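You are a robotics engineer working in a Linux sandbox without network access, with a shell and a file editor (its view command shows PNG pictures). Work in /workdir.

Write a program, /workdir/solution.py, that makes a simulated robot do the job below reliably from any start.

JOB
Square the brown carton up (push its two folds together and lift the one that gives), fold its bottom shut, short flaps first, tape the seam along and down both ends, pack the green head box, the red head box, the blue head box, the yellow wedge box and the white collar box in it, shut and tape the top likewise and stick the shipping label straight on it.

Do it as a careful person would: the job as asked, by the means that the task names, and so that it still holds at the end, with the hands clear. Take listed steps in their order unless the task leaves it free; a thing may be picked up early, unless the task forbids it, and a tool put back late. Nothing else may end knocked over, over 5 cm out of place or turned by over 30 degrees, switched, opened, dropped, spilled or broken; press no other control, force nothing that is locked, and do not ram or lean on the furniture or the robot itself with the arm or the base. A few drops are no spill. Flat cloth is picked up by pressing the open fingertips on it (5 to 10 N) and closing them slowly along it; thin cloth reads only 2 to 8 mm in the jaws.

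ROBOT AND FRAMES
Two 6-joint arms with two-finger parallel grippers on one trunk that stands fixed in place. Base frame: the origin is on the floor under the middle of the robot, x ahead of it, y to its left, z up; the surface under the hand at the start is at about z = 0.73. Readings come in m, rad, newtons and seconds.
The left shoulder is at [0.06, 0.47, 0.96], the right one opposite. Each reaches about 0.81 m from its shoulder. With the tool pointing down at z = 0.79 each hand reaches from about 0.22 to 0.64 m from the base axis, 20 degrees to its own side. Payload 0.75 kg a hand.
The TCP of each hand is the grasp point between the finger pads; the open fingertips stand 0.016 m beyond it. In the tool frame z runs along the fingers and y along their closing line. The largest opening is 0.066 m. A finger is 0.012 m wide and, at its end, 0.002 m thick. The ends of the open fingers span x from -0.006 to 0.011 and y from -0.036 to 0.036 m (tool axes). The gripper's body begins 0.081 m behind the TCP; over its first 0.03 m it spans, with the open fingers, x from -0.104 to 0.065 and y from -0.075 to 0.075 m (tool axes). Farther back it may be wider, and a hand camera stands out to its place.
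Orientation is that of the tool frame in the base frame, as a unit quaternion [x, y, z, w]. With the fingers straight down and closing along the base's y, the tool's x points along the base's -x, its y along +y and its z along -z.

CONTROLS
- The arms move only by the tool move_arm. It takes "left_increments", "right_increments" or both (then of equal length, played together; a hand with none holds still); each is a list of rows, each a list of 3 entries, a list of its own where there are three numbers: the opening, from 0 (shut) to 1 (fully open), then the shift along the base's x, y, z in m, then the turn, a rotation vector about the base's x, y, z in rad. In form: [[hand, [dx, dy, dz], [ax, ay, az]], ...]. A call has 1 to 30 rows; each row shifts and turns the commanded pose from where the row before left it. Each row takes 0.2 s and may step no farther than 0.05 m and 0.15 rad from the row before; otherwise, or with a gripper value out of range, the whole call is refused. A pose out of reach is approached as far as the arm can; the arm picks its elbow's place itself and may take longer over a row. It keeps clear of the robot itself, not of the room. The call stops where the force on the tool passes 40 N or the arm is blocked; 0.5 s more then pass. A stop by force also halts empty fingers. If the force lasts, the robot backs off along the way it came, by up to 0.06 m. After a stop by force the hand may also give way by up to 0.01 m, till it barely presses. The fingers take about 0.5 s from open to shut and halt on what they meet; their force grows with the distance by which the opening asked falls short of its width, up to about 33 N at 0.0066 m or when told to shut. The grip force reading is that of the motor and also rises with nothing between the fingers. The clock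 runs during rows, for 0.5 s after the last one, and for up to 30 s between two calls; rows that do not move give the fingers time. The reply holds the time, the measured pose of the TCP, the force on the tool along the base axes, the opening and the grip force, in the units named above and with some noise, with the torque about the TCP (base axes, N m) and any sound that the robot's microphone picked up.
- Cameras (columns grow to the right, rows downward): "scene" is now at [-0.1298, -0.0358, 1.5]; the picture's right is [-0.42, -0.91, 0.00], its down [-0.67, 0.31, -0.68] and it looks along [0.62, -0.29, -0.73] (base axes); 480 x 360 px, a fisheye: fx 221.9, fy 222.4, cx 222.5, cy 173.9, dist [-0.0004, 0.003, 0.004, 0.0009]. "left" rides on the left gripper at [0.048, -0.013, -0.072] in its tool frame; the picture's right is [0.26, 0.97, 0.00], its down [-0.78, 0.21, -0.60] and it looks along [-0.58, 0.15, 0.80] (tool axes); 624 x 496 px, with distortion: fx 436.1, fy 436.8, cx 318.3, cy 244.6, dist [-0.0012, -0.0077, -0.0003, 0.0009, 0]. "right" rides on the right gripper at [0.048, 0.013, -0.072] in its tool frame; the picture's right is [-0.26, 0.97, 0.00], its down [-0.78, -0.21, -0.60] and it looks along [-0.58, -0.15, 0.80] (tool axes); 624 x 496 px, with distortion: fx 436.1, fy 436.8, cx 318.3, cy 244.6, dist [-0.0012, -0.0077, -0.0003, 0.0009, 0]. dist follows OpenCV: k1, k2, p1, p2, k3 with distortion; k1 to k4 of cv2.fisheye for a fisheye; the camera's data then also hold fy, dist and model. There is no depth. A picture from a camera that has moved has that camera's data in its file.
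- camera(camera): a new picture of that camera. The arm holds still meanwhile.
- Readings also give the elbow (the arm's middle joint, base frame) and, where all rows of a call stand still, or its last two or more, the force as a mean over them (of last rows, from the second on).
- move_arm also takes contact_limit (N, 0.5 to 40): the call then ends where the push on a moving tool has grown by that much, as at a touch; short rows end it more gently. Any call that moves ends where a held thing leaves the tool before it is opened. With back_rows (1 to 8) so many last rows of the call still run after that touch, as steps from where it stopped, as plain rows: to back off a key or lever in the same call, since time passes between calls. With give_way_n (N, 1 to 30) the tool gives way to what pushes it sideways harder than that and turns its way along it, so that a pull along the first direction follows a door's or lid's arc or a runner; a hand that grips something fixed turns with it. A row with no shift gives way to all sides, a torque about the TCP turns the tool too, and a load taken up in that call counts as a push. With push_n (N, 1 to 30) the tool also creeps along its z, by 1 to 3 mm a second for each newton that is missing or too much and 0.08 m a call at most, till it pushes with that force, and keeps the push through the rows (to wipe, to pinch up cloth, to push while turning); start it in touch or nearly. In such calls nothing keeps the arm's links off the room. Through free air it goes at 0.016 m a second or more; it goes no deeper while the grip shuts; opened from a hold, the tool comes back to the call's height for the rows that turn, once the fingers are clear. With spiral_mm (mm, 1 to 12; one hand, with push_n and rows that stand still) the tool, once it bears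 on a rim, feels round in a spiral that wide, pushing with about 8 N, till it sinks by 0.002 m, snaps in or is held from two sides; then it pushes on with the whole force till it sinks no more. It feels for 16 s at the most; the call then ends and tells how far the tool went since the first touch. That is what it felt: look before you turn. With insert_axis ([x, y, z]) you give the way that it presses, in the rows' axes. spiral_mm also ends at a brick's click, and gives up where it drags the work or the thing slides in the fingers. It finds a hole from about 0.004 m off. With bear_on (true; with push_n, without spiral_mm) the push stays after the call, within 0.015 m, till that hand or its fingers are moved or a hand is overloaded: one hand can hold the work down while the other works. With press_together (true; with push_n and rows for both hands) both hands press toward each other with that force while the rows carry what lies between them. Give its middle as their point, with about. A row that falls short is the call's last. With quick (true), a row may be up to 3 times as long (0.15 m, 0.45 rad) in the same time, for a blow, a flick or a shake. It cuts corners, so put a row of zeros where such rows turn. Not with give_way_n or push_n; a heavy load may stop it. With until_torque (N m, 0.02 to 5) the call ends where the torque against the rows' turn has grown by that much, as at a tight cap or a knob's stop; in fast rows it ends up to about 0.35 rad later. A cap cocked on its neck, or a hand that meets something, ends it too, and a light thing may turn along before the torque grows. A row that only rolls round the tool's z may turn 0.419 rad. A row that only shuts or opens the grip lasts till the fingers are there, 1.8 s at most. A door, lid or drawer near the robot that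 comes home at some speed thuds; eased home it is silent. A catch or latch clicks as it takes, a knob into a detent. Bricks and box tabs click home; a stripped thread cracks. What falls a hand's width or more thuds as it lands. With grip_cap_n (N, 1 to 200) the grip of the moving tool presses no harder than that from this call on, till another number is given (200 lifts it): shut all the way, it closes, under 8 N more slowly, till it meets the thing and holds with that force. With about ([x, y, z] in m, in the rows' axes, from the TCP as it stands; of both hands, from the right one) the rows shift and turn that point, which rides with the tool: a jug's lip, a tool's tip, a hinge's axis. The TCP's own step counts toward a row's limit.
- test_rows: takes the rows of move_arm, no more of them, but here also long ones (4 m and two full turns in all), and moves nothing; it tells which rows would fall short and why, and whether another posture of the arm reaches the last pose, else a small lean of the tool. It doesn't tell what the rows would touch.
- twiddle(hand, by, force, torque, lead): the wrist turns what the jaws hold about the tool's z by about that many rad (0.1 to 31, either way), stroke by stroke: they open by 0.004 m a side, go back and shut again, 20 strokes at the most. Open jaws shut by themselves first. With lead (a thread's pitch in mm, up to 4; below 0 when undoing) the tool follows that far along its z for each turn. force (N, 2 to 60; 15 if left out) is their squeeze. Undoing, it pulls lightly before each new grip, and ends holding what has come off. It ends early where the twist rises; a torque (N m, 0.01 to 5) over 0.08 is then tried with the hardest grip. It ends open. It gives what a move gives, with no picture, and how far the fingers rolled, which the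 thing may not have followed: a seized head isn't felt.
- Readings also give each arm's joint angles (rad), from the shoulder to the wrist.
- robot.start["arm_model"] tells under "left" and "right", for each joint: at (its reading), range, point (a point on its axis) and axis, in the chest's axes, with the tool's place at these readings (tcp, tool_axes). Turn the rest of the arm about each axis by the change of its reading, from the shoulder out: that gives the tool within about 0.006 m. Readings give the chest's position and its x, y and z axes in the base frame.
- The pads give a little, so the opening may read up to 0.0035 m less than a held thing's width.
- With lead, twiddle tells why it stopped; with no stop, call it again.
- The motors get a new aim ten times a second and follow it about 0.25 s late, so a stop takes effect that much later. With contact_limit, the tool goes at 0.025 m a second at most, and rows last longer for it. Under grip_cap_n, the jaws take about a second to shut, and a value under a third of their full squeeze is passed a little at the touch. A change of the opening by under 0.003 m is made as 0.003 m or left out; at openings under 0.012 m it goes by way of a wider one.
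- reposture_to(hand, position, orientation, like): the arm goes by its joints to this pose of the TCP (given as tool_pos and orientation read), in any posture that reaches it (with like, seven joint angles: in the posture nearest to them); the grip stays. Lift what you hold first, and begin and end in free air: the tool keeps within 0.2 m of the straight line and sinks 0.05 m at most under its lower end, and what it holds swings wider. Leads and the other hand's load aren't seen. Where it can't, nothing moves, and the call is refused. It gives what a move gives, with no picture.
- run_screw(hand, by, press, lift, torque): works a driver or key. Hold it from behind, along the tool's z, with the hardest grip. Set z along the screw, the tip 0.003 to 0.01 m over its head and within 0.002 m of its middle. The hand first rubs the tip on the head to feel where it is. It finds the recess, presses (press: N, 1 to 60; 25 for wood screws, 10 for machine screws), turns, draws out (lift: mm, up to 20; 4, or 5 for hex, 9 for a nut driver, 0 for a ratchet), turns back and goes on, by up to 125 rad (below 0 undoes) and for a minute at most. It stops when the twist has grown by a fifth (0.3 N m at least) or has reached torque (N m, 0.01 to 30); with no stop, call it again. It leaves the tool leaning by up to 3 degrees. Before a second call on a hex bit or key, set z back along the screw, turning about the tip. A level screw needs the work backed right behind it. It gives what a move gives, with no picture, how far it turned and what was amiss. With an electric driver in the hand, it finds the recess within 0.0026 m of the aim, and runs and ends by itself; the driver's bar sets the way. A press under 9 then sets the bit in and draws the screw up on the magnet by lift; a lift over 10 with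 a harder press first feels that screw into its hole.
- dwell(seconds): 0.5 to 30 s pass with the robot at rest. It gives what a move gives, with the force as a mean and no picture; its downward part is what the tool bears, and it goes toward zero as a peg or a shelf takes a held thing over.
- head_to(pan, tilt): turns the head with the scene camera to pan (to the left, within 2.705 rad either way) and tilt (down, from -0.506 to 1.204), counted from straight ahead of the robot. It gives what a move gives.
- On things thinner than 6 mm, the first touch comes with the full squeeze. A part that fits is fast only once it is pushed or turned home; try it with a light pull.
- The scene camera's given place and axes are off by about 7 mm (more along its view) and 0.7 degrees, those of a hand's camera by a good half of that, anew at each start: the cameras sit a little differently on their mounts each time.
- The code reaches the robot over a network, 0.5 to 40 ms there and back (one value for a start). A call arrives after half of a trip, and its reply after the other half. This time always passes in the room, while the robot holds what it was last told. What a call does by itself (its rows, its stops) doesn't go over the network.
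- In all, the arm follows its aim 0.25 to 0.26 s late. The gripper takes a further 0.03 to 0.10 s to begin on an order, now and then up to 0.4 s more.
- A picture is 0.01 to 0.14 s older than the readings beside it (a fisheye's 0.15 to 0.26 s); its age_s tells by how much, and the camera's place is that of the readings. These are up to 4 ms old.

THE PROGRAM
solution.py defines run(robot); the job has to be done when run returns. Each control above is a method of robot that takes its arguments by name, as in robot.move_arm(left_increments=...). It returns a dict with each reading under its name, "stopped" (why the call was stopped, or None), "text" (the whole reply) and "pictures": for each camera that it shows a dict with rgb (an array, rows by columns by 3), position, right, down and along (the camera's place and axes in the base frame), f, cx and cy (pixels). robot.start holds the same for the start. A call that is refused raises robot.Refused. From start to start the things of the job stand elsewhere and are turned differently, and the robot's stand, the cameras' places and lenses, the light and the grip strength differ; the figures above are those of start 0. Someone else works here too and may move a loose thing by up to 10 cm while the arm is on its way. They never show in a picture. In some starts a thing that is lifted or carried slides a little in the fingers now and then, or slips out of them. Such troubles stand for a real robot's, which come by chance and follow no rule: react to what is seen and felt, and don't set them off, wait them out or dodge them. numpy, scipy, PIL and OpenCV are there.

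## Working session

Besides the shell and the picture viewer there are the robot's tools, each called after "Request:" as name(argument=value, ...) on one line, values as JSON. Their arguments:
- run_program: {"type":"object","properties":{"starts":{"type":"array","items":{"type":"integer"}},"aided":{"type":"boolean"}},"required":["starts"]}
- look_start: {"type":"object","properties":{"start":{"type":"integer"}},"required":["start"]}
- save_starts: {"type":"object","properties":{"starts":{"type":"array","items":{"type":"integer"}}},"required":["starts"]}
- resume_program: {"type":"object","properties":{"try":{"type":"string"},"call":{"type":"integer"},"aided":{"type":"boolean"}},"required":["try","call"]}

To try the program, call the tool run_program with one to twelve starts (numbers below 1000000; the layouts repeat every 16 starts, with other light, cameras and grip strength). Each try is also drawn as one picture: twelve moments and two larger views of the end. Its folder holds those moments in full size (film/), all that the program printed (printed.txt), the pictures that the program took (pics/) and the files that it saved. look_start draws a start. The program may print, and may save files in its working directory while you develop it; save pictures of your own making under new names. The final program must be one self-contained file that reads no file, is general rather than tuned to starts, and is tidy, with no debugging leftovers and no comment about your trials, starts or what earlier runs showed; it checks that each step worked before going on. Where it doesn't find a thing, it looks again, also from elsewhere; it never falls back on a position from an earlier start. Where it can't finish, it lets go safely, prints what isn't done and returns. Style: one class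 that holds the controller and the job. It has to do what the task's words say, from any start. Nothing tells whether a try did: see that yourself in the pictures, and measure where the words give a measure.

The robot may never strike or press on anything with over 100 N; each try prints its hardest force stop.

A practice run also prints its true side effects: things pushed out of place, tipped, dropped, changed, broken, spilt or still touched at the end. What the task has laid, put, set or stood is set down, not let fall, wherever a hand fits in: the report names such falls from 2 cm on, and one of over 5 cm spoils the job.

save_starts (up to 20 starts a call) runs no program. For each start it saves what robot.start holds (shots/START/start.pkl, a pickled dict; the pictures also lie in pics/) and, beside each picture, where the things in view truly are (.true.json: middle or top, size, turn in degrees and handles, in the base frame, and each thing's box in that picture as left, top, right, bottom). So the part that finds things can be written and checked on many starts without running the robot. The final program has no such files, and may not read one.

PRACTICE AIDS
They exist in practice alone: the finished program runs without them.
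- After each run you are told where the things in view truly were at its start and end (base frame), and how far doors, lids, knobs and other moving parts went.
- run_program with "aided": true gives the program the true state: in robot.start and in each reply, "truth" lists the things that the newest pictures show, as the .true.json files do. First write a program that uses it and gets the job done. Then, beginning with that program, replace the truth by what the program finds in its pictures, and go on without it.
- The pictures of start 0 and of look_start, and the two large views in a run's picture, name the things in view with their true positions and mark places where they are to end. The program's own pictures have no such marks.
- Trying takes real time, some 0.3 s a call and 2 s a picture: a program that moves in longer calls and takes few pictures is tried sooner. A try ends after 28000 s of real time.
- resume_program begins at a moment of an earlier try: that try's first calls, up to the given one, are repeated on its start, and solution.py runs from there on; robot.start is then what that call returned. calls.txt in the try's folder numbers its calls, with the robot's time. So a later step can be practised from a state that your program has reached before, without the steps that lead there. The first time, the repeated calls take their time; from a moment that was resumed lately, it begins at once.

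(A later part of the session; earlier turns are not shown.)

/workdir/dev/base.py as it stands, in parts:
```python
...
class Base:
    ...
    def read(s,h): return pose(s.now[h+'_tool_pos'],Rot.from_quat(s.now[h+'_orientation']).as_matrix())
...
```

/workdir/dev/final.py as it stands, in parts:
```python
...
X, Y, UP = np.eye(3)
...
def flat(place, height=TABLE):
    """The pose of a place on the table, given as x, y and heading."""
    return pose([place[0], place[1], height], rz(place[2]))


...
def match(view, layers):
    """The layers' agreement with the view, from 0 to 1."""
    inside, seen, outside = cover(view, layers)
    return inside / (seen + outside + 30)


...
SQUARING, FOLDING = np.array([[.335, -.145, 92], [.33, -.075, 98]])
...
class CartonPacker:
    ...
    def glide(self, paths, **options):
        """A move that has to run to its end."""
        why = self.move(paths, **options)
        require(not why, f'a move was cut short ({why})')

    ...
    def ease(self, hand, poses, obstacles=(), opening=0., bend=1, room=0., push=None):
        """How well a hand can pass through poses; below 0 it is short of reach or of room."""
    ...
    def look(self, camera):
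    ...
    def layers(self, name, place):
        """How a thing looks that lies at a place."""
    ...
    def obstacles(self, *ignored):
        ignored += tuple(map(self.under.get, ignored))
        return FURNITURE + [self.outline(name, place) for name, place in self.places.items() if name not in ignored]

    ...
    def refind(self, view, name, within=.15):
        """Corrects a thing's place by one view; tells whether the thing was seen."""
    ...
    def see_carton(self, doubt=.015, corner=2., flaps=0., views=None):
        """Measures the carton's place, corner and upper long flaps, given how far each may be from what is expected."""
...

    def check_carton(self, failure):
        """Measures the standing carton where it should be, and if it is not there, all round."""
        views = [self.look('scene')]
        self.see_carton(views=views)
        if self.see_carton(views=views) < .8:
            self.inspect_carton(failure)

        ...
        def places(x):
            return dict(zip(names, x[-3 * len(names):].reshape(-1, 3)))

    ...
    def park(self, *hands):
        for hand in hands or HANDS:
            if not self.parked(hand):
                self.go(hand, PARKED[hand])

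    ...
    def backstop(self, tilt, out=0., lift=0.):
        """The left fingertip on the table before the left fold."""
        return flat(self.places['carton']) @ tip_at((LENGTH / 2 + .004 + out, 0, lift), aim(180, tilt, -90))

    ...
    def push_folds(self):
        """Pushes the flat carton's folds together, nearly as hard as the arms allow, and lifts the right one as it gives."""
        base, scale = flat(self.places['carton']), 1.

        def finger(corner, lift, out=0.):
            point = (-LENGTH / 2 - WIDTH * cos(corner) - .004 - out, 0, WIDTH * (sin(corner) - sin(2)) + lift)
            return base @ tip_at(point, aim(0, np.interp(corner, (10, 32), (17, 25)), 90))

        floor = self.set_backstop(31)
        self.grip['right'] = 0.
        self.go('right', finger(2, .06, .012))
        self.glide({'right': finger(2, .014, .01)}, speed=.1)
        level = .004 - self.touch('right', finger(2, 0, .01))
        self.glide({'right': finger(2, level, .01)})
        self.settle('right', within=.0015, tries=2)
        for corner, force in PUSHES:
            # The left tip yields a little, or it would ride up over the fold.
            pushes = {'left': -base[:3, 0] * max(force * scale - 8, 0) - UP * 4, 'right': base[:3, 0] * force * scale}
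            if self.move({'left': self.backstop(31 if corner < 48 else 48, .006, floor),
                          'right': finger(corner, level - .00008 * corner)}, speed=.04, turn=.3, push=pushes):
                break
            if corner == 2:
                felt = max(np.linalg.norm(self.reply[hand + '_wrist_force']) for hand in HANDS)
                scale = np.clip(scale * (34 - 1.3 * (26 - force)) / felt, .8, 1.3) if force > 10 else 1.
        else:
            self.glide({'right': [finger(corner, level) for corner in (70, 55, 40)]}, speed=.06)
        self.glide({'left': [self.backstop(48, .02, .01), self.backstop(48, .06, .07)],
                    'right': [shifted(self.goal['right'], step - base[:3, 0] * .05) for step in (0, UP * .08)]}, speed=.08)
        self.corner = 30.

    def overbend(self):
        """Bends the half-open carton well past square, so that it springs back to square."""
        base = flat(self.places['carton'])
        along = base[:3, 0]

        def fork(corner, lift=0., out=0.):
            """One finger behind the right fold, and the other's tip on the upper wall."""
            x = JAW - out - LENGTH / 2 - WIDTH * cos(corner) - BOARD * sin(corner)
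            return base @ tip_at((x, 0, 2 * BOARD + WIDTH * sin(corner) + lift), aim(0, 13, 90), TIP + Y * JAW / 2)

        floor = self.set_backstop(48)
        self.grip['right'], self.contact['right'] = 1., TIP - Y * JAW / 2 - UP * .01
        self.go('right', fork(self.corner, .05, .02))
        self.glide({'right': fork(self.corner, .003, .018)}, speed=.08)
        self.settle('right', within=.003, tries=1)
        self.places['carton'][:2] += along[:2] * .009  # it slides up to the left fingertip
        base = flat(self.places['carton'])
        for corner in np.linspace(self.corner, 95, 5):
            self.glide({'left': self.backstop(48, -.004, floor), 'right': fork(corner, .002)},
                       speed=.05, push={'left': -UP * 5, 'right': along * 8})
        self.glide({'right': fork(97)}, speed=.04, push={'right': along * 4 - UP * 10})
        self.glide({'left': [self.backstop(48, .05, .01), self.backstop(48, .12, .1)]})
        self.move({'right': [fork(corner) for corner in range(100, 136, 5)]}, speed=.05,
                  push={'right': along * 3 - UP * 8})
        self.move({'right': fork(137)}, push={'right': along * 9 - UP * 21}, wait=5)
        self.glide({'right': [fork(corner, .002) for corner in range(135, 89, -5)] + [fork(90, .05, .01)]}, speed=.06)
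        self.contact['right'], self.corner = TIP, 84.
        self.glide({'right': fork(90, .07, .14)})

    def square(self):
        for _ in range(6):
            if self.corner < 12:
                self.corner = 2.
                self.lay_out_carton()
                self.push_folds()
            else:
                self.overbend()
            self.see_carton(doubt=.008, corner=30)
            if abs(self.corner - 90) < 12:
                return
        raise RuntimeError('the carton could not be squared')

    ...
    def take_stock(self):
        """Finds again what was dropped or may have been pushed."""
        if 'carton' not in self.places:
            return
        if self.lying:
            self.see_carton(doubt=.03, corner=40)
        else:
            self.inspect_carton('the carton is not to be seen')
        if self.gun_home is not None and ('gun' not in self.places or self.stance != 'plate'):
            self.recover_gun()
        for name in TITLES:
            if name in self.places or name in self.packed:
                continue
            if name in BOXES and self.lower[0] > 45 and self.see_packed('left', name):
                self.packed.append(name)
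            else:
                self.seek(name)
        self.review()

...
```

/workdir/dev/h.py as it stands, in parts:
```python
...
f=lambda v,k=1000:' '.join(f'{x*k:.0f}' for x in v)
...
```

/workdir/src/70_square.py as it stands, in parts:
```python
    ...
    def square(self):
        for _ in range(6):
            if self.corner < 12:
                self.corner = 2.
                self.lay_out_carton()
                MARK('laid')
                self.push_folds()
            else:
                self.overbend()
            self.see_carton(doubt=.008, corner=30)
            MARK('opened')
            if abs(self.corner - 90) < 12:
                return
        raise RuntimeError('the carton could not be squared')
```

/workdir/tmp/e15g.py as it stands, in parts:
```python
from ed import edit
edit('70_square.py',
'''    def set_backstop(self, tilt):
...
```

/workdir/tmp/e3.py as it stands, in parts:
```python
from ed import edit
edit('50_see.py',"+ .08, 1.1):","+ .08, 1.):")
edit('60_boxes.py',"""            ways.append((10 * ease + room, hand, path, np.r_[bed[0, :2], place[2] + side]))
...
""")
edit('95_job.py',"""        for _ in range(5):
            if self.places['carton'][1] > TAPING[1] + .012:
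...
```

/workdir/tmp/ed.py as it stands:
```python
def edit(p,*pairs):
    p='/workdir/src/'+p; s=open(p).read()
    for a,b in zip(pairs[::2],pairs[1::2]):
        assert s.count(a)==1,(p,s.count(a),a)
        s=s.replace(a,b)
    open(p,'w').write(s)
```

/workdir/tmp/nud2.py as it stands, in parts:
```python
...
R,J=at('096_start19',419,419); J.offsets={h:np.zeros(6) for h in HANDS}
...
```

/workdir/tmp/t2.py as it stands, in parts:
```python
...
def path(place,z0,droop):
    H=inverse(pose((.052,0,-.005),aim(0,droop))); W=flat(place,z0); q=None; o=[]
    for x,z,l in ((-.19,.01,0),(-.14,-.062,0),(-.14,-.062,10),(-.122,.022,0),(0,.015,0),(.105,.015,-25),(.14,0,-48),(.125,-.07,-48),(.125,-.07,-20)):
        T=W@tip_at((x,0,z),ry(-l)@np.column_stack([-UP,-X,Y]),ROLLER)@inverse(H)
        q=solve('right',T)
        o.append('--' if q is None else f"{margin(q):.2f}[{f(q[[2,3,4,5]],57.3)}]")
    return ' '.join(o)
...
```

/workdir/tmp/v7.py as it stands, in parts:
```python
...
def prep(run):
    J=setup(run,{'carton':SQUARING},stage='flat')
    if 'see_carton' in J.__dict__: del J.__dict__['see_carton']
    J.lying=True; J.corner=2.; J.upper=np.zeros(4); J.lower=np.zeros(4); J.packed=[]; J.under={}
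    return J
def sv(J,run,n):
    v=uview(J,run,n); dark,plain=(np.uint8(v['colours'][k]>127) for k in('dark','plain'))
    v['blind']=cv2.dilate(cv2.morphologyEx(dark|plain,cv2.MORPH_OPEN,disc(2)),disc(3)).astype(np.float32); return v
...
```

```bash
cd /workdir && ls runs/109_start150/pics | tr '\n' ' ' ; cat mont.py | head -30; grep -n "def park" -A28 src/40_ctrl.py; grep -n "def go(" -A45 src/40_ctrl.py
```

```text
000_left.json 000_left.png 000_right.json 000_right.png 000_scene.json 000_scene.png 007_scene.json 007_scene.png 010_right.json 010_right.png 012_right.json 012_right.png 015_right.json 015_right.png 018_right.json 018_right.png 020_right.json 020_right.png 024_left.json 024_left.png 027_left.json 027_left.png 029_left.json 029_left.png 032_left.json 032_left.png 034_left.json 034_left.png 037_scene.json 037_scene.png 041_left.json 041_left.png 051_scene.json 051_scene.png 060_left.json 060_left.png 068_scene.json 068_scene.png 077_left.json 077_left.png 088_scene.json 088_scene.png 100_right.json 100_right.png 108_scene.json 108_scene.png 119_scene.json 119_scene.png 120_scene.json 120_scene.png 129_scene.json 129_scene.png 138_scene.json 138_scene.png 146_scene.json 146_scene.png 147_scene.json 147_scene.png 176_scene.json 176_scene.png 198_scene.json 198_scene.png 220_scene.json 220_scene.png 242_scene.json 242_scene.png 263_scene.json 263_scene.png 284_scene.json 284_scene.png 291_scene.json 291_scene.png 292_scene.json 292_scene.png 312_scene.json 312_scene.png 313_scene.json 313_scene.png 332_scene.json 332_scene.png 333_scene.json 333_scene.png 352_scene.json 352_scene.png 353_scene.json 353_scene.png import sys, cv2, numpy as np, os
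# mont.py out cols scale [rot] files...
out,cols,scale=sys.argv[1],int(sys.argv[2]),float(sys.argv[3])
fs=sys.argv[4:]
rot=False
if fs[0]=='rot': rot=True; fs=fs[1:]
ims=[]
for f in fs:
    im=cv2.imread(f)
    if rot and 'scene' not in f: im=im[::-1,::-1].copy()
    im=cv2.resize(im,None,fx=scale,fy=scale,interpolation=cv2.INTER_CUBIC if scale>1 else cv2.INTER_AREA)
    g=min(2.2,max(1,235/np.percentile(im,99)))
    im=np.clip(im*g,0,255).astype(np.uint8)
    cv2.putText(im,os.path.basename(f)[:-4],(3,14),0,0.5,(0,255,255),1)
    ims.append(im)
H=max(i.shape[0] for i in ims);W=max(i.shape[1] for i in ims)
rows=(len(ims)+cols-1)//cols
M=np.zeros((rows*H,cols*W,3),np.uint8)
for k,i in enumerate(ims): M[k//cols*H:k//cols*H+i.shape[0],k%cols*W:k%cols*W+i.shape[1]]=i
cv2.imwrite(out,M)
201:    def go(self, hand, goal, room=.025, speed=.22, bend=1):
202-        """Takes a hand to a pose by its joints, round everything that is known."""
203-        end = solve(hand, goal, bend=bend)
204-        require(margin(end) > 0, f'the {hand} hand cannot reach {goal[:3, 3].round(2)}')
205-        self.push[hand], self.trim[hand] = np.zeros(3), np.zeros(6)
206-        begin = self.posture(hand, self.sent[hand])
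207-        if hand in self.unsure:
208-            self.reposture(hand, begin)
209-        obstacles = [*self.obstacles(), region((-1, -2, 0), (2, 2, TABLE + self.headroom))]
210-        way = plan(2 * begin - self.order(hand, begin), end, self.gap_function(hand, obstacles), room)
211-        require(way, f'there is no free way for the {hand} hand')
212-        self.note_turn(hand, way[-1] - way[-2])
213-        way = [begin] + [self.order(hand, q) for q in way[1:]]
214-        rows = []
215-        for a, b in zip(way, way[1:]):
216-            if a[4] * b[4] < 0:  # a straight wrist is crossed by its pitch alone
217-                straight, side = a + (b - a) * a[4] / (a[4] - b[4]), np.eye(6)[4] * np.sign(a[4]) * .15
218-                self.send(hand, rows + self.joint_rows(hand, a, straight + side, speed))
219-                rows, a = [], straight - side
220-                self.reposture(hand, a)
221-            rows += self.joint_rows(hand, a, b, speed)
222-        self.goal[hand] = goal
223-        self.send(hand, rows)
224-
225-    def reposture(self, hand, q):
226-        frame = self.sent[hand] = forward(hand, q)
227-        self.unsure.discard(hand)
228-        self.reply = self.robot.reposture_to(hand=hand, position=frame[:3, 3].tolist(), like=np.insert(q, 2, 0).tolist(),
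229-                                             orientation=Rotation.from_matrix(frame[:3, :3]).as_quat().tolist())
230-
231-    def joint_rows(self, hand, a, b, speed):
232-        frames = [forward(hand, q) for q in np.linspace(a, b, 21)]
233-        steps = np.array([difference(p, q) for p, q in zip(frames, frames[1:])]) * 20
234-        count = max(np.abs(b - a).max() / .2, np.linalg.norm(steps[:, :3], axis=1).max() / (.2 * speed),
235-                    np.linalg.norm(steps[:, 3:], axis=1).max() / .13)
236-        return [self.row(hand, forward(hand, q)) for q in np.linspace(a, b, int(count) + 2)[1:]]
237-
238-    def send(self, hand, rows):
239-        """Plays rows, starting each call gently, as a jerk reads like a knock."""
240-        for first in range(0, len(rows), 29):
241-            (grip, *step), *rest = rows[first:first + 29]
242-            why = self.play({hand: [[grip, *np.multiply(step, share).tolist()] for share in (.35, .65)] + rest})
243-            require(not why, f'the {hand} hand was stopped on its way ({why})')
```

```bash
cd /workdir && python3 - <<'E'
import cv2,numpy as np
ims=[cv2.resize(cv2.imread(f'runs/109_start150/pics/{n:03d}_scene.png'),None,fx=1.6,fy=1.6) for n in (147,176,198,292)]
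cv2.imwrite('tmp/m150.png',np.vstack([np.hstack(ims[:2]),np.hstack(ims[2:])]))
E
sed -n 148,180p runs/109_start150/calls.txt | cut -c1-220
```

```text
148 265.3 s move_arm
149 267.6 s move_arm
150 267.6 s camera
151 268.8 s reposture_to
152 269.9 s move_arm
153 271.2 s move_arm
154 272.9 s move_arm
155 273.9 s move_arm
156 274.6 s reposture_to
157 276.1 s move_arm
158 277.3 s move_arm
159 278.4 s move_arm
160 280.2 s move_arm
161 282.1 s move_arm
162 283.8 s move_arm
163 285.6 s move_arm
164 286.9 s move_arm
165 288.6 s move_arm
166 291.4 s move_arm
167 293.9 s move_arm
168 298.9 s move_arm
169 300.4 s move_arm
170 300.4 s camera
171 301.5 s reposture_to
172 302.8 s move_arm
173 303.9 s move_arm
174 305.6 s move_arm
175 306.5 s move_arm
176 307.2 s reposture_to
177 309.6 s move_arm
178 310.7 s move_arm
179 311.4 s move_arm
180 312.6 s move_arm
```

View /workdir/tmp/m150.png

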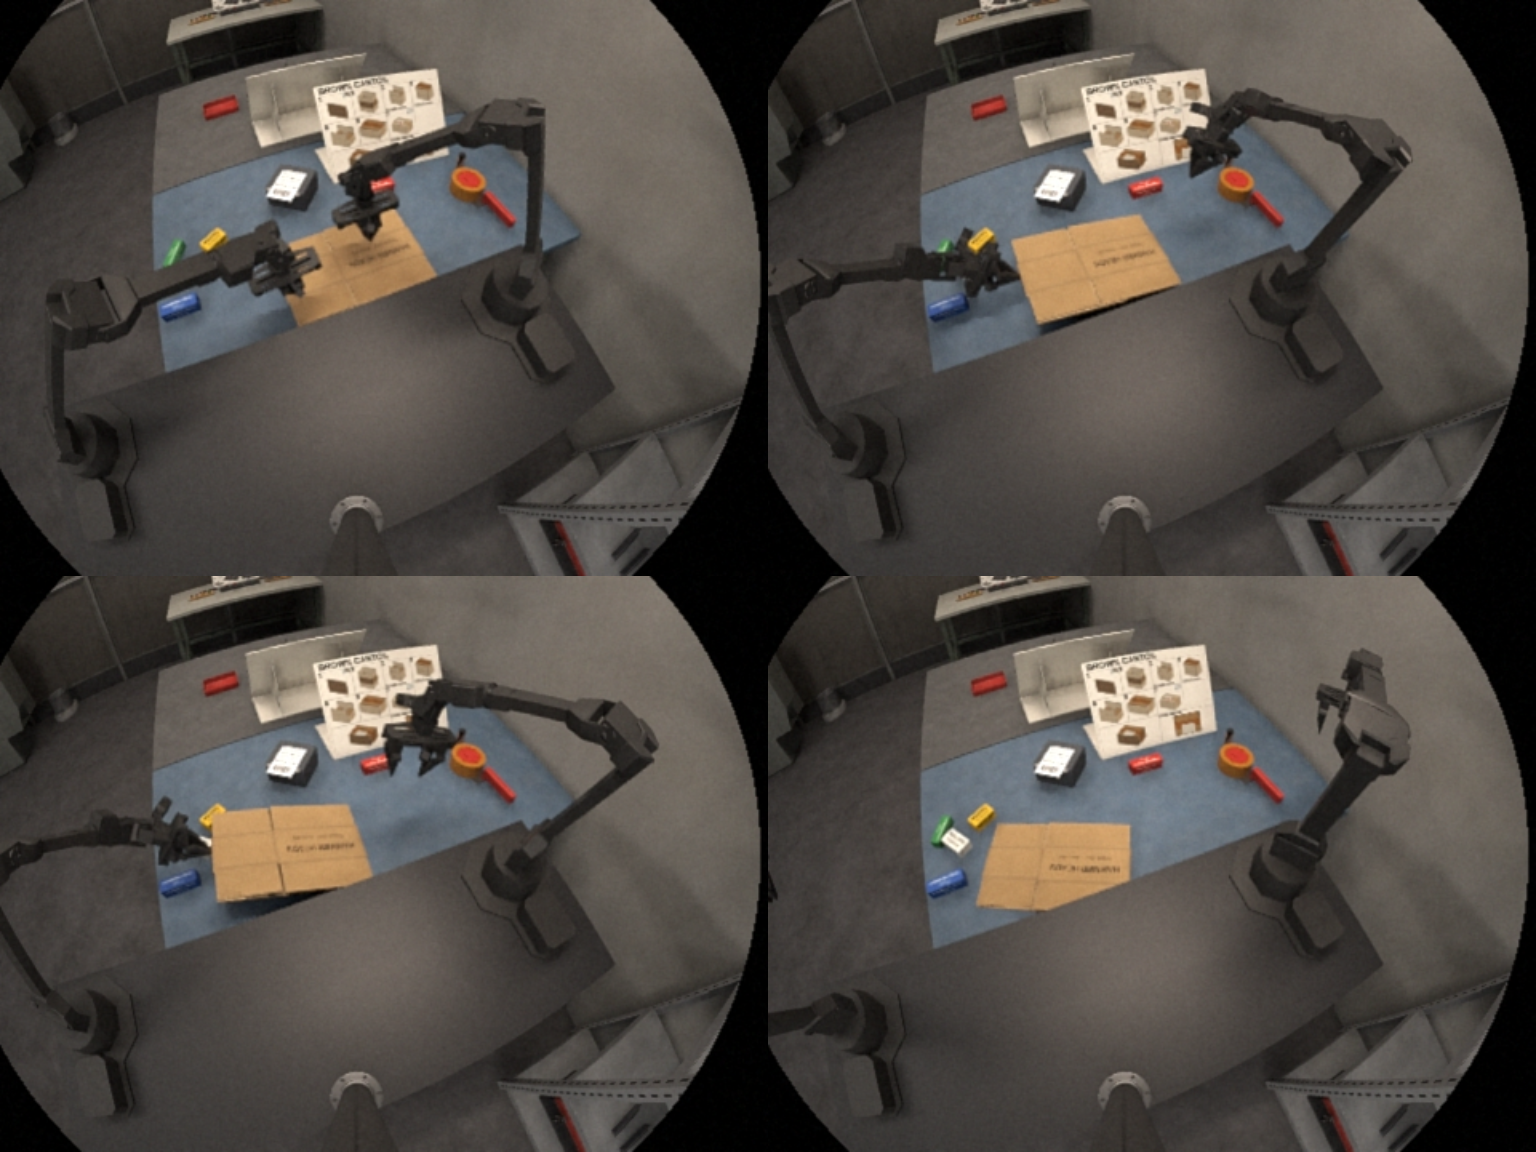

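```bash
cd /workdir && grep -n "def park" -A16 src/*.py | cut -d- -f2- | head -50; grep -n "def ease" -A14 src/*.py | cut -d- -f2-; grep -n "^PUSHES" -A3 src/*.py; cat mk.sh; cat tmp/ed.py; grep -n "def MARK" -A14 -r dev/*.py src/*.py | head -40; grep -n "def clear_work_area" -A22 src/*.py | cut -d- -f2-
```

```text
src/60_boxes.py:4:    def parked(self, hand):
5-        return np.linalg.norm(difference(self.goal[hand], PARKED[hand])) < .02
6-
src/60_boxes.py:7:    def park(self, *hands):
8-        for hand in hands or HANDS:
9-            if not self.parked(hand):
10-                self.go(hand, PARKED[hand])
11-
12-    def get_bearings(self):
13-        """Learns from the carton and the boxes how the arms and the cameras truly stand."""
14-        self.park()
15-        self.reply = self.robot.head_to(**HEAD)
16-        taken = [(self.look('scene'), self.reply)]
17-        for hand, (middle, directions) in SURVEY.items():
18-            for direction in directions:
19-                self.go(hand, eye_at(hand, [*middle, TABLE], .36, aim(*direction)))
20-                taken.append((self.look(hand), self.reply))
21-            self.park(hand)
22-        views, latest = [view for view, _ in taken], self.reply
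23-        for camera in (*HANDS, 'scene'):
src/40_ctrl.py:186:    def ease(self, hand, poses, obstacles=(), opening=0., bend=1, room=0., push=None):
187-        """How well a hand can pass through poses; below 0 it is short of reach or of room."""
188-        q, worst = solve(hand, poses[0], bend=bend), 1.
189-        for frame in poses:
190-            q = None if q is None else solve(hand, frame, q)
191-            if q is None:
192-                return -1.
193-            asked = q - self.offsets[hand] if push is None else self.order(hand, q, push)
194-            worst = min(worst, margin(asked) - .06, asked[4] * bend - .25)
195-            if worst > -.1:
196-                worst = min(worst, 30 * (clearance(hand, asked, opening, BODY) - BODY_ROOM))
197-            if obstacles and worst > 0:
198-                worst = min(worst, 30 * (clearance(hand, q, opening, obstacles) - room))
199-        return worst
200-
src/30_vis.py:291:PUSHES = ((2, 8), (2, 16), (2, 22), (2.5, 26), (3.5, 26), (6, 26), (10, 22), (15, 18), (22, 15), (32, 12), (45, 10),
src/30_vis.py-292-          (50, 9), (65, 8), (85, 7))
#!/bin/bash
cat /workdir/src/*.py > /workdir/dev/real.py
def edit(p,*pairs):
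    p='/workdir/src/'+p; s=open(p).read()
    for a,b in zip(pairs[::2],pairs[1::2]):
        assert s.count(a)==1,(p,s.count(a),a)
        s=s.replace(a,b)
    open(p,'w').write(s)
src/60_boxes.py:258:    def clear_work_area(self):
259-        for _ in range(4):
260-            for name in sorted(BOXES, key=lambda name: -self.places[name][1]):
261-                if self.in_the_way(name):
262-                    self.free_up(name)
263-            self.park()
264-            self.review()
265-            if not any(map(self.in_the_way, BOXES)):
266-                return
267-        raise RuntimeError('the work area could not be cleared')
```

```bash
cd /workdir && python3 - <<'E'
import sys; sys.path.insert(0,'tmp')
from ed import edit
edit('70_square.py',
"""(0, UP * .08)]}, speed=.08)
        self.corner = 30.
""",
"""(0, UP * .08)]}, speed=.08)
        self.corner = 30.
        ways = [[self.backstop(48, out, lift) for out in (.06, .13)] for lift in (.025, .045, .07)]
        if self.see_carton(doubt=.008, corner=30) < .95:  # still flat, it may rest on the left fingertip
            way = max(ways, key=lambda way: min(self.ease('left', way, self.obstacles('carton')), .01))
            self.glide({'left': way}, speed=.06)
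            self.find_lying_carton()
""",
"""        self.glide({'right': fork(90, .07, .14)})
""",
"""        self.glide({'right': fork(90, .07, .14)})
        if self.see_carton(doubt=.008, corner=30) < .95 or self.corner > 115:
            self.find_lying_carton()
""",
"""            self.see_carton(doubt=.008, corner=30)
            MARK('opened')
""",
"""            MARK('opened')
""")
edit('50_see.py',
"""    def check_carton(self, failure):
""",
"""    def find_lying_carton(self):
        \"\"\"Finds the lying carton with the hands out of the way, and whether it is open or flat.\"\"\"
        self.park()
        view = self.look('scene')
        self.see_carton(doubt=.03, corner=40, views=[view])
        score = self.see_carton(doubt=.008, corner=15, views=[view])
        opened, self.corner = (self.places['carton'], self.corner), 2.
        self.refind(view, 'carton', within=1)
        if match(view, self.layers('carton', self.places['carton'])) < max(score - .005, .955):
            self.places['carton'], self.corner = opened

    def check_carton(self, failure):
""")
edit('95_job.py',
"""            self.see_carton(doubt=.03, corner=40)
""",
"""            self.find_lying_carton()
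""")
E
./mk.sh && python3 dev/dr.py | tail -3; python3 clean.py && diff dev/batch109.py dev/final.py
cat > tmp/v8.py <<'E'
exec(open('/workdir/tmp/v7.py').read().split("run='109_start150'")[0])
import time
def trial(J,v):
    J.park=lambda *a:None; J.look=lambda c:v
    t=time.time(); J.find_lying_carton(); return f"{f(J.places['carton'][:2])} h{J.places['carton'][2]:.0f} c{J.corner:.0f} m{match(v,J.layers('carton',J.places['carton'])):.2f} t{time.time()-t:.1f}"
run='109_start150'; J=prep(run)
for c in (2,30,70,90,130):
    J.places['carton']=np.array(SQUARING,float); J.corner=float(c); print(150,c,trial(J,sv(J,run,292)))
for st in (140,143,146,149):
    run=f'109_start{st}'; J=prep(run)
    ns=[int(os.path.basename(p)[:3]) for p in sorted(glob.glob(f'/workdir/runs/{run}/pics/*_scene.png'))]
    k=next(i for i in range(2,len(ns)-1) if 26<=ns[i+1]-ns[i]<=33 and 19<=ns[i+2]-ns[i+1]<=25 and ns[i]>60)
    v=sv(J,run,ns[k]); J.refind(v,'carton'); print(st,'flat',trial(J,v))
    for n,c in ((ns[k+1],30.),(ns[k+2],84.)):
        J.corner=c; print(st,n,trial(J,sv(J,run,n)))
E
cd tmp && timeout 170 python3 v8.py
```

```text
#way right 0 -90 -0.029 1.0
#gap 77 -14 ['lay_label:2268', 'take_label:2250']
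#gun [0. 0. 0.] 0
2426 lines; longest 131
1097a1098,1108
>     def find_lying_carton(self):
>         """Finds the lying carton with the hands out of the way, and whether it is open or flat."""
>         self.park()
>         view = self.look('scene')
>         self.see_carton(doubt=.03, corner=40, views=[view])
>         score = self.see_carton(doubt=.008, corner=15, views=[view])
>         opened, self.corner = (self.places['carton'], self.corner), 2.
>         self.refind(view, 'carton', within=1)
>         if match(view, self.layers('carton', self.places['carton'])) < max(score - .005, .955):
>             self.places['carton'], self.corner = opened
> 
1514a1526,1530
>         ways = [[self.backstop(48, out, lift) for out in (.06, .13)] for lift in (.025, .045, .07)]
>         if self.see_carton(doubt=.008, corner=30) < .95:  # still flat, it may rest on the left fingertip
>             way = max(ways, key=lambda way: min(self.ease('left', way, self.obstacles('carton')), .01))
>             self.glide({'left': way}, speed=.06)
>             self.find_lying_carton()
1543a1560,1561
>         if self.see_carton(doubt=.008, corner=30) < .95 or self.corner > 115:
>             self.find_lying_carton()
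1553d1570
<             self.see_carton(doubt=.008, corner=30)
2365c2382
<             self.see_carton(doubt=.03, corner=40)
---
>             self.find_lying_carton()
150 2 382 21 h63 c2 m0.99 t1.3
150 30 382 21 h63 c2 m0.99 t1.3
150 70 382 21 h63 c2 m0.99 t1.3
150 90 382 21 h63 c2 m0.99 t1.2
150 130 382 21 h63 c2 m0.99 t1.3
140 flat 335 -159 h90 c2 m0.99 t0.8
140 137 340 -146 h89 c31 m0.98 t0.8
140 160 345 -115 h90 c88 m0.98 t1.0
143 flat 339 -147 h92 c2 m0.99 t0.5
143 196 335 -130 h93 c39 m0.98 t0.6
143 218 340 -98 h91 c87 m0.98 t0.9
146 flat 328 -155 h90 c2 m0.98 t0.5
146 165 324 -143 h89 c23 m0.98 t0.6
146 188 337 -118 h91 c90 m0.98 t1.0
149 flat 338 -136 h94 c2 m0.99 t0.5
149 141 330 -127 h94 c37 m0.98 t0.6
149 163 346 -108 h94 c93 m0.98 t0.9
```

```bash
cd /workdir && cp dev/final.py solution.py && cp dev/final.py dev/batch110.py && python3 -m pyflakes solution.py 2>&1 | head -3
```

```text
python3.13: No module named pyflakes
```

Request:
run_program(starts=[150,152])

```text
start 150: the program ran to its end; ended at 2142 s after 896 calls; force stops 0; side effects: none; picture: runs/110_start150/film.png
truly, at the start (base frame, m): green head box middle [0.397, -0.031, 0.745], turned 93.0 degrees; brown carton inside top [0.373, -0.262, 0.808], turned -117.0 degrees; red head box middle [0.267, -0.078, 0.746], turned 22.0 degrees; blue head box middle [0.327, 0.14, 0.747], turned -103.0 degrees; yellow wedge box middle [0.44, 0.062, 0.745], turned 8.0 degrees; white collar box middle [0.475, 0.172, 0.744], turned -130.0 degrees; shipping label middle [0.619, -0.128, 0.805], turned -129.0 degrees; brown carton back top flap middle [0.42, -0.454, 0.741], turned to 0.0 degrees (shut 90.0, open 0.0); brown carton back wall middle [0.343, -0.415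, 0.741], turned to 178.0 degrees (shut 90.0, open 0.0); brown carton front top flap middle [0.487, -0.32, 0.732], turned to 0.0 degrees (shut 90.0, open 0.0); brown carton left top flap middle [0.5, -0.286, 0.738], turned to 0.0 degrees (shut 90.0, open 0.0); brown carton left wall middle [0.426, -0.25, 0.738], turned to 2.0 degrees (shut 90.0, open 0.0); brown carton back bottom flap middle [0.266, -0.376, 0.741], turned to 0.0 degrees (shut 90.0, open 0.0); brown carton left bottom flap middle [0.352, -0.213, 0.738], turned to 0.0 degrees (shut 90.0, open 0.0); brown carton front bottom flap middle [0.333, -0.242, 0.732], turned to 0.0 degrees (shut 90.0, open 0.0); carton leaflet middle [0.74, -0.486, 0.863], turned -90.0 degrees
truly, at the end (base frame, m): brown carton middle [0.375, -0.203, 0.78], turned -79.0 degrees; white collar box middle [0.335, -0.193, 0.783], turned -78.0 degrees; shipping label middle [0.619, -0.128, 0.805], turned -129.0 degrees; red tape gun middle [0.268, -0.613, 0.757], turned 74.0 degrees
truly, parts that move: brown carton back top flap turns from 90 (shut) to 0 (open) degrees: 0 at the start, -67.1 to 90.3 on the way, 52.8 at the end; brown carton back wall turns from 90 (shut) to 0 (open) degrees: 178 at the start, 45 to 178 on the way, 92.3 at the end; brown carton front top flap turns from 90 (shut) to 0 (open) degrees: 0 at the start, -60.5 to 90.6 on the way, 52.7 at the end; brown carton left top flap turns from 90 (shut) to 0 (open) degrees: 0 at the start, 0 to 103.3 on the way, 88.7 at the end; brown carton left wall turns from 90 (shut) to 0 (open) degrees: 2 at the start, 2 to 135.1 on the way, 87.7 at the end; brown carton back bottom flap turns from 90 (shut) to 0 (open) degrees: 0 at the start, 0 to 90.5 on the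 way, 90 at the end; brown carton left bottom flap turns from 90 (shut) to 0 (open) degrees: 0 at the start, 0 to 158 on the way, 89.7 at the end; brown carton front bottom flap turns from 90 (shut) to 0 (open) degrees: 0 at the start, 0 to 90.5 on the way, 90 at the end
Trouble with taping the bottom: the tape gun has slid in the fingers
Trouble with taping the top: the right hand was stopped on its way (stopped in row 30 (right hand): the held thing left the tool; the commanded pose is now the measured one)
Trouble with taping the top: the tape gun cannot be laid right
Trouble with taping the top: the tape gun cannot be laid right
Trouble with taping the top: the tape gun cannot be laid right
Trouble with taping the top: the tape gun cannot be laid right
Not done: taping the top, sticking the label on, putting the tape gun back

start 152: the program ran to its end; ended at 1536 s after 859 calls; force stops 0; side effects: none; picture: runs/110_start152/film.png
truly, at the start (base frame, m): brown carton middle [0.402, -0.188, 0.732], turned -89.0 degrees; green head box middle [0.259, -0.036, 0.745], turned -161.0 degrees; brown carton inside top [0.36, -0.188, 0.808], turned -89.0 degrees; red head box middle [0.386, 0.082, 0.746], turned 122.0 degrees; blue head box middle [0.439, -0.013, 0.747], turned -169.0 degrees; yellow wedge box middle [0.369, 0.233, 0.745], turned 162.0 degrees; white collar box middle [0.525, 0.169, 0.744], turned -179.0 degrees; shipping label middle [0.553, -0.187, 0.805], turned -88.0 degrees; brown carton back wall middle [0.404, -0.337, 0.741], turned to 178.0 degrees (shut 90.0, open 0.0); brown carton back bottom flap middle [0.318, -0.339, 0.741], turned to 0.0 degrees (shut 90.0, open 0.0); brown carton left wall middle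 [0.402, -0.152, 0.738], turned to 2.0 degrees (shut 90.0, open 0.0); brown carton front bottom flap middle [0.316, -0.189, 0.732], turned to 0.0 degrees (shut 90.0, open 0.0); brown carton left bottom flap middle [0.319, -0.153, 0.738], turned to 0.0 degrees (shut 90.0, open 0.0); brown carton back top flap middle [0.49, -0.336, 0.741], turned to 0.0 degrees (shut 90.0, open 0.0); brown carton front top flap middle [0.489, -0.187, 0.732], turned to 0.0 degrees (shut 90.0, open 0.0); brown carton left top flap middle [0.484, -0.151, 0.738], turned to 0.0 degrees (shut 90.0, open 0.0)
truly, at the end (base frame, m): brown carton middle [0.397, -0.359, 0.78], turned -82.0 degrees; brown carton inside top [0.321, -0.37, 0.738], turned -82.0 degrees; white collar box middle [0.359, -0.34, 0.783], turned -83.0 degrees; shipping label middle [0.351, -0.367, 0.83], turned 8.0 degrees; brown carton right top flap middle [0.331, -0.446, 0.82], turned to 96.0 degrees (shut 90.0, open 0.0); brown carton right wall middle [0.338, -0.484, 0.78], turned to 87.6 degrees (shut 90.0, open 0.0); red tape gun middle [0.432, -0.61, 0.759], turned 19.0 degrees; brown carton back top flap middle [0.284, -0.382, 0.828], turned to 90.1 degrees (shut 90.0, open 0.0); brown carton back wall middle [0.246, -0.387, 0.78], turned to 92.4 degrees (shut 90.0, open 0.0); brown carton right bottom flap middle [0.331, -0.446, 0.737], turned to 91.9 degrees (shut 90.0, open 0.0); brown carton front top flap middle [0.36, -0.364, 0.828], turned to 90.3 degrees (shut 90.0, open 0.0)
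truly, parts that move: brown carton back wall turns from 90 (shut) to 0 (open) degrees: 178 at the start, 45 to 178 on the way, 92.4 at the end; brown carton back bottom flap turns from 90 (shut) to 0 (open) degrees: 0 at the start, 0 to 90.6 on the way, 90.1 at the end; brown carton left wall turns from 90 (shut) to 0 (open) degrees: 2 at the start, 2 to 135.1 on the way, 87.6 at the end; brown carton front bottom flap turns from 90 (shut) to 0 (open) degrees: 0 at the start, 0 to 90.6 on the way, 90 at the end; brown carton left bottom flap turns from 90 (shut) to 0 (open) degrees: 0 at the start, 0 to 158.4 on the way, 89.7 at the end; brown carton back top flap turns from 90 (shut) to 0 (open) degrees: 0 at the start, -69 to 90.5 on the way, 90.1 at the end; brown carton front top flap turns from 90 (shut) to 0 (open) degrees: 0 at the start, -68.5 to 90.7 on the way, 90.3 at the end; brown carton left top flap turns from 90 (shut) to 0 (open) degrees: 0 at the start, 0 to 103.6 on the way, 90 at the end
Trouble with taping the bottom: the tape did not take
Trouble with taping the bottom: the tape did not take
Trouble with packing the blue box: the left hand was stopped on its way (stopped in row 3 (left hand): the arm was blocked; the commanded pose is now the measured one)
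Trouble with packing the blue box: the left hand was stopped on its way (stopped in row 6 (left hand): the held thing left the tool; the commanded pose is now the measured one)
The carton is packed, taped and labelled.
```

```bash
cd /workdir; ls runs/110_start150/pics | grep png | tail -32 | tr '\n' ' '; echo; tail -75 runs/110_start150/calls.txt | tr '\n' ';' | cut -c1-2500; echo; cat src/80_tape.py
```

```text
792_right.png 799_scene.png 801_right.png 807_scene.png 809_right.png 816_scene.png 818_right.png 826_scene.png 828_right.png 836_scene.png 838_right.png 846_scene.png 848_scene.png 851_scene.png 852_left.png 854_scene.png 856_right.png 864_scene.png 866_right.png 874_scene.png 876_right.png 885_scene.png 887_right.png 893_scene.png 895_right.png 903_scene.png 905_right.png 912_scene.png 914_right.png 922_scene.png 924_right.png 933_scene.png 
822 1914.5 s move_arm;823 1916.8 s move_arm;824 1918.1 s move_arm;825 1922.2 s move_arm;826 1922.2 s camera;827 1928.7 s move_arm;828 1928.7 s camera;829 1943.4 s move_arm;830 1944.1 s move_arm;831 1944.8 s move_arm;832 1946.2 s move_arm;833 1948.3 s move_arm;834 1949.7 s move_arm;835 1952.4 s move_arm;836 1952.4 s camera;837 1957.3 s move_arm;838 1957.3 s camera;839 1972.8 s move_arm;840 1973.5 s move_arm;841 1974.2 s move_arm;842 1975.7 s move_arm;843 1977.8 s move_arm;844 1979.1 s move_arm;845 1979.9 s reposture_to;846 1983.9 s move_arm;847 1983.9 s camera;848 1989.0 s move_arm;849 1989.0 s camera;850 2006.3 s move_arm;851 2007.7 s move_arm;852 2009.9 s move_arm;853 2011.3 s move_arm;854 2014.2 s move_arm;855 2014.2 s camera;856 2019.3 s move_arm;857 2019.3 s camera;858 2036.1 s move_arm;859 2036.8 s move_arm;860 2037.5 s move_arm;861 2038.9 s move_arm;862 2041.0 s move_arm;863 2042.5 s move_arm;864 2045.5 s move_arm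;865 2045.5 s camera;866 2051.3 s move_arm;867 2051.4 s camera;868 2065.8 s move_arm;869 2066.5 s move_arm;870 2067.8 s move_arm;871 2070.0 s move_arm;872 2071.3 s move_arm;873 2075.5 s move_arm;874 2075.5 s camera;875 2080.3 s move_arm;876 2080.3 s camera;877 2096.2 s move_arm;878 2096.9 s move_arm;879 2097.7 s move_arm;880 2099.0 s move_arm;881 2101.2 s move_arm;882 2102.6 s move_arm;883 2106.5 s move_arm;884 2106.6 s camera;885 2111.8 s move_arm;886 2111.8 s camera;887 2129.4 s move_arm;888 2130.1 s move_arm;889 2130.8 s move_arm;890 2132.2 s move_arm;891 2134.3 s move_arm;892 2135.7 s move_arm;893 2137.8 s dwell;894 2140.1 s move_arm;895 2140.1 s camera;896 2142.3 s move_arm;


    # Taping. The gun hangs nose down from the right hand and goes from right to left.

    def hold_gun(self, in_hand):
        self.in_hand, self.contact['right'] = in_hand, apply(in_hand, ROLLER)
        self.load['right'] = np.column_stack([apply(in_hand, GUN_BALLS[:, :3]), GUN_BALLS[:, 3]])
        self.weight['right'] = (apply(in_hand, (.1, .01, 0)), 5.)

    @staticmethod
    def gun_arc(place):
        """The tool's poses as the gun, with its nose on the table, swings in the fingers till it leans on the hand."""
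        gun = flat(place, TABLE + GUN_HEIGHT)
        nose, axes = apply(gun, (.24, 0, -GUN_HEIGHT)), (gun @ GUN_GRIP)[:3, :3]
        arm = apply(gun, GUN_GRIP[:3, 3]) - nose
        return [pose(nose + rotation(gun[:3, 1] * a) @ arm, axes) for a in np.linspace(0, math.radians(GUN_SWING + 4), 6)]

    def gun_place(self, place):
        """The place, turned a little about the grip if the wrist cannot turn that far."""
        trials = [np.r_[place[:2] + ((rz(place[2]) - rz(place[2] + turn)) @ GUN_GRIP[:3, 3])[:2], place[2] + turn]
                  for turn in (0, 4, -4, 8, -8, 12)]
        return max(trials, key=lambda trial: min(self.ease('right', self.gun_arc(trial)), .06))

    def take_gun(self):
        for _ in range(6):
            expected = self.places['gun']
            self.grip['right'] = 1.
            self.go('right', eye_at('right', apply(flat(expected), (.09, 0, GUN_HEIGHT)), .24, aim(expected[2])))
            if not self.refind(self.look('right'), 'gun'):
                self.seek('gun')
            if np.linalg.norm((self.places['gun'] - expected) / (.02, .02, 12)) > 1:
                continue
            grasp, *arc = self.gun_arc(self.gun_place(self.places['gun']))
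            self.grip['right'] = .7
            self.go('right', shifted(grasp, UP * .07))
            self.settle('right', tries=2)
            if not self.move({'right': grasp}, speed=.08):
                self.settle('right', tries=3)
                self.jaws('right', 0, rows=6, grip_cap_n=16)
                if .017 < self.width('right') < .028:
                    self.held['right'] = 'gun', self.places.pop('gun')
                    self.gun_home = self.held['right'][1] if self.gun_home is None else self.gun_home
                    self.hold_gun(GUN_HELD)
                    REP('gripped')
                    self.glide({'right': arc}, speed=.05)
                    self.jaws('right', 0, grip_cap_n=200)
                    REP('swung')
                    self.glide({'right': shifted(arc[-1], UP * .03)})
                    return
                self.jaws('right', .045, grip_cap_n=200)
            self.glide({'right': shifted(grasp, UP * .07)})
        raise RuntimeError('the tape gun could not be picked up')

    def lay_gun(self):
        """Lays the gun back where it was found; while the carton is yet to be turned over, out of its way."""
        place = self.gun_place(self.gun_home if self.packed else GUN_REST)
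        arc = self.gun_arc(place)[::-1]
        self.go('right', shifted(arc[0], UP * .03), room=.015)
        self.settle('right', within=.004, tries=1)
        self.glide({'right': arc}, speed=.06)
        REP('laid')
        self.contact['right'] = TIP
        self.let_go('right', .05)
        self.places['gun'] = place
        self.glide({'right': shifted(arc[-1], UP * .07)})

    def spot_fallen_gun(self, view):
        """Seeks the gun by its red parts, in every stance; tells whether it was seen."""
        def trial(stance):
            model = partial(fallen_gun_layers, stance, view['pose'][:3, 3])
            starts = [np.r_[blob - rz(heading)[:2, :2] @ point, heading] for blob in red for heading in range(0, 360, 15)
                      for point in apply(STANCES[stance], [X * -.045, X * .02, ROLL])[:, :2]]
            starts.sort(key=lambda place: -worth([view], model(place)))
            places = [search([view], model, place, (.02, .02, 8), 5) for place in starts[:2]]
            return max(((worth([view], model(place)), match(view, model(place)), stance, place) for place in places),
                       key=lambda item: item[0])

        things = [part for name, place in self.places.items() if name != 'gun'
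                  for _, parts in self.layers(name, place) for part in parts]
        view = hidden(view, [PLINTH, *things], 3)
        red = list(blobs(view, 'red', TABLE + .035, .008, .04, 3))
        if not red:
            return False
        found = sorted(map(trial, STANCES), key=lambda item: -item[0])
        print('#fallen', view['camera'], [(round(w), round(float(m), 2), s) for w, m, s, p in found])
        _, score, stance, place = found[0]
        if score > .5:
            self.stance, self.places['gun'] = stance, place
        return score > .5

    def find_fallen_gun(self):
        for hand, point in [(None, None), *LOOKOUTS]:
            self.park(*[other for other in HANDS if other != hand])
            if self.spot_fallen_gun(self.peer(hand, np.r_[point, TABLE], .4) if hand else self.look('scene')):
                middle = apply(flat(self.places['gun']), (.06, 0, GUN_HEIGHT))
                if self.spot_fallen_gun(self.peer('right' if middle[1] < 0 else 'left', middle, .36)):
                    return
        raise RuntimeError('the tape gun is not to be seen')

    def gun_at_hand(self, place):
        return self.ease('right', self.gun_arc(self.gun_place(place)), self.obstacles('gun'), .046) > 0

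    def ways_to_shift_gun(self):
        """The paths by which the tool raises the gun by its handle's end till it hangs, and lays it on its plate."""
        def course(place, points, toward, tilt, lean=0):
            return [flat(place) @ pose((x, 0, z), rx(lean * (z < .11)) @ aim(toward, tilt)) for x, z in points]

        def free(spare):
            spine = apply(flat(spare), [(x, 0, .02) for x in (-.04, .05, .14, .22)])
            return distances(spine, others).min() > .09 and spine[:, 1].min() > -.76 and self.gun_at_hand(spare)

        place, others, over = self.places['gun'], self.obstacles('gun'), 180 * (self.stance == 'face')
        spares = sorted(filter(free, np.mgrid[.27:.55:.05, -.75:-.4:.05, -180:180:30].reshape(3, -1).T),
                        key=lambda spare: np.linalg.norm(apply(flat(spare), X * .27) - apply(flat(place), X * .1)))
        for lean, tilt, toward in product((0, 15, -15, 28, -28), (0, 20), (0, 180)):
            up = course(place, RAISING, toward, tilt, lean)
            up.insert(0, shifted(up[0], up[0][:3, 2] * -.06))
            if self.ease('right', up[:3], others, .04) < 0:
                continue
            for spare, more in product(spares, (0, 360, -360)):
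                down, turn = course(spare, LOWERING, toward + over, tilt), wrap(spare[2] + over - place[2]) + more
                across = [pose(up[-1][:3, 3] + (down[0] - up[-1])[:3, 3] * share, rz(turn * share) @ up[-1][:3, :3])
                          for share in np.linspace(0, 1, 9)[1:-1]]
                room = distances(np.array([frame[:3, 3] - UP * .3 for frame in (up[-1], *across)]), others)
                if room.min() >= min(room[0], .08) and self.ease('right', up + across + down, others, .022) > 0:
                    yield spare, up + across + down

    def draw_gun(self):
        """Draws the gun toward where it has more room."""
        def merit(pull):
            room = distances(spine + pull, self.obstacles('gun')).min()
            return min(room, .09) - .2 * np.hypot(*(spine[1] + pull - SHOULDER['right'] - X * .35)[:2])

        spine = apply(flat(self.places['gun']), [(x, 0, .02) for x in (-.06, .09, .22)])
        top = apply(flat(self.places['gun']) @ STANCES[self.stance], (.105, .02, 0)) + UP * .027
        pull = max((rz(heading)[:, 0] * .08 for heading in range(0, 360, 20)), key=merit)
        require(self.draw('gun', top, pull), 'the tape gun lies out of reach')

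    def shift_gun(self, spare, path):
        """Lays the gun on its plate in a free place; on the way it swings between the fingers."""
        above, grasp, *path = path
        print('#shift', spare, grasp[:3, 2].round(2))
        self.park('left')
        self.grip['right'] = .04 / JAW
        self.go('right', above)
        self.settle('right', tries=2)
        self.glide({'right': grasp}, speed=.06)
        self.settle('right')
        self.jaws('right', 0, rows=6, grip_cap_n=14)
        REP('handle')
        if self.width('right') > .017:
            self.weight['right'] = TIP, 3.
            self.move({'right': path}, speed=.1)
            self.stance, self.places['gun'] = 'plate', spare
        REP('shifted')
        self.let_go('right', .05)
        self.glide({'right': shifted(self.goal['right'], UP * .07)}, grip_cap_n=200)

    def recover_gun(self):
        """Finds the gun after a fall, and brings it to lie on its plate where it can be taken."""
        for _ in range(8):
            self.find_fallen_gun()
            place = self.places['gun']
            if self.stance in ('roll', 'roller'):
                frame = flat(place) @ STANCES[self.stance]
                x, y, z = apply(frame, ROLL)
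                self.tip_over('gun', np.r_[x, y, place[2]], .06, z + .05 - TABLE, -.03 * STANCES[self.stance][1, 2])
            elif self.stance == 'plate' and self.gun_at_hand(place):
                return
            elif way := next(self.ways_to_shift_gun(), None):
                self.shift_gun(*way)
            else:
                self.draw_gun()
        raise RuntimeError('the tape gun cannot be laid right')

    def see_gun(self):
        """Measures how the gun sits in the hand, and in the same views where the carton stands."""
        def in_hand(x):
            return nudged(self.in_hand @ pose(GUN_GRIP[:3, 3]), x) @ pose(-GUN_GRIP[:3, 3])

        def model(x):
            return gun_layers(tool @ in_hand(x))

        views, tool = [self.look('scene'), self.look('left')], self.tool('right')
        gun = gun_layers(tool @ self.in_hand)[1][1]
        self.see_carton(doubt=.012, corner=1, flaps=2 * (self.upper[0] < 80), views=[hidden(view, gun, 12) for view in views])
        views = [hidden(view, self.layers('carton', self.places['carton'])[0][1]) for view in views]
        x = search(views, model, np.zeros(6), (.015, 0, 0, 0, .12, .09), 3)
        self.hold_gun(in_hand(fit(views, model, x, (.01, .002, .003, .01, .06, .05))[0]))
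        require(abs(rotvec((inverse(GUN_HELD) @ self.in_hand)[:3, :3])[1]) < .11, 'the tape gun has slid in the fingers')

    def veer(self):
        """How far both hands turn at the left end to make up for the carton's heading, as they have little reach to spare."""
        return np.clip(TAPING[2] + 1 - self.places['carton'][2], 0, 7)

    def roller(self, x, z, lean=0, push=0 * UP):
        """The tool's pose that has the roller on the seam's line, a little askew if the arm needs that.

        The gun's nose leans along the way.
        """
        y = np.interp(x, (-.084, .108), (.002, -.005))  # the tape's pull draws the roller aside
        axes = rz(np.interp(x, (.108, .133), (0, self.veer()))) @ ry(-lean) @ np.column_stack([-UP, -X, Y])
        trials = [self.rim() @ tip_at((x, y, z), rz(skew) @ axes, ROLLER) @ inverse(self.in_hand)
                  for skew in (0, -2, 2, -4, 4, -6)]
        return max(trials, key=lambda frame: min(self.ease('right', [frame], push=push), .01))

    def roll(self, *stops, push=0 * UP, speed=.04, wait=0):
        """Takes the roller through stops; tells whether tape was heard to come off the roll."""
        before = self.sounds.count('rip')
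        self.glide({'right': [self.roller(*stop, push) for stop in stops]}, speed=speed, push={'right': push}, wait=wait)
        REP(f'{stops[-1]} {np.linalg.norm(push):.0f}')
        return self.sounds.count('rip') > before

    def dab(self, stop, way, forces=(9, 12, 13)):
        """Presses the roller on, harder each time, till the tape takes."""
        return any(self.roll(stop, push=way * force, speed=.03, wait=3) for force in forces)

    def pressing(self, x, y, directions, veer=0):
        """The pose of the left fingertips on the long flaps, in the first direction that the arm can take."""
        trials = [self.rim() @ tip_at((x, y, .004), rz(veer) @ aim(*direction)) for direction in directions]
        return max(trials, key=lambda frame: min(self.ease('left', [shifted(frame, UP * .04)]),
                                                 self.ease('left', [frame], push=-UP * 17), .02))

    def tape(self):
        """Lays a strip up the right end, along the seam and down the left end, and notes where it took."""
        self.grip['left'] = 1.
        self.go('right', self.roller(-.155, .045, -8))
        self.go('left', shifted(self.pressing(*ON_BOTH_FLAPS), UP * .086))
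        self.see_gun()
        along = self.rim()[:3, 0]
        both_flaps, far_flap = self.pressing(*ON_BOTH_FLAPS), self.pressing(*ON_FAR_FLAP, self.veer())
        self.glide({'left': shifted(both_flaps, UP * .066)})
        self.settle('left', tries=2)
        self.glide({'left': both_flaps}, speed=.04, push={'left': -UP * 16})
        require(self.miss('left')[2] > -.016, 'the flaps cannot be pressed shut')
        self.roll((-.146, .02, -8), (-.144, -.045, -8), speed=.08)
        self.settle('right')
        self.sounds = ''
        took = [any(self.dab((-.126, z, -6), along) for z in (-.039, -.033))]
        took.append(any([self.dab((-.126, z, -6), along) for z in (-.022, -.008)]))
        self.roll((-.127, .008, -5), push=along * 4, speed=.03)
        self.roll((-.12, .026, -3), (-.084, .026, 2))
        self.settle('right')
        took.append(self.dab((-.084, .016, 2), -UP))
        took.append(self.roll((-.06, .016, 6), (-.01, .016, 6), push=-UP * 8))
        self.glide({'left': shifted(both_flaps, UP * .026)}, speed=.04)
        self.grip['left'] = .013 / JAW
        self.glide({'left': [shifted(both_flaps, UP * .036 + along * .03), shifted(far_flap, UP * .031)]})
        self.settle('left', tries=2)
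        self.move({'left': far_flap}, speed=.04, push={'left': -UP * 16})
        require(self.reply['left_wrist_force'][2] > 8, 'the carton cannot be held down')
        took.append(self.roll((.07, .016, 6), (.108, .016, 0), push=-UP * 8))
        self.roll((.122, .021, -18), (.133, .01, -38), (.136, -.006, -57))
        down = []
        for z in -.006, -.017, -.029:
            self.roll((.135, z, -57))
            self.settle('right', within=.003, tries=2)
            down.append(self.dab((.127, z, -57), -along, (8, 11)))
            self.roll((.135, z, -57))
        took.append(sum(down) > 1)
        print('#took', took, down, 'snap' in self.sounds)
        self.roll((.15, -.042, -45), (.15, .04, -20), speed=.05)
        self.upper[:], self.taped = 90, self.taped | took
        self.move({'right': self.roller(.11, .13, -10)}, speed=.06)
        self.grip['left'] = .4
        self.move({'left': shifted(far_flap, UP * .035 - far_flap[:3, 2] * .02)})
```

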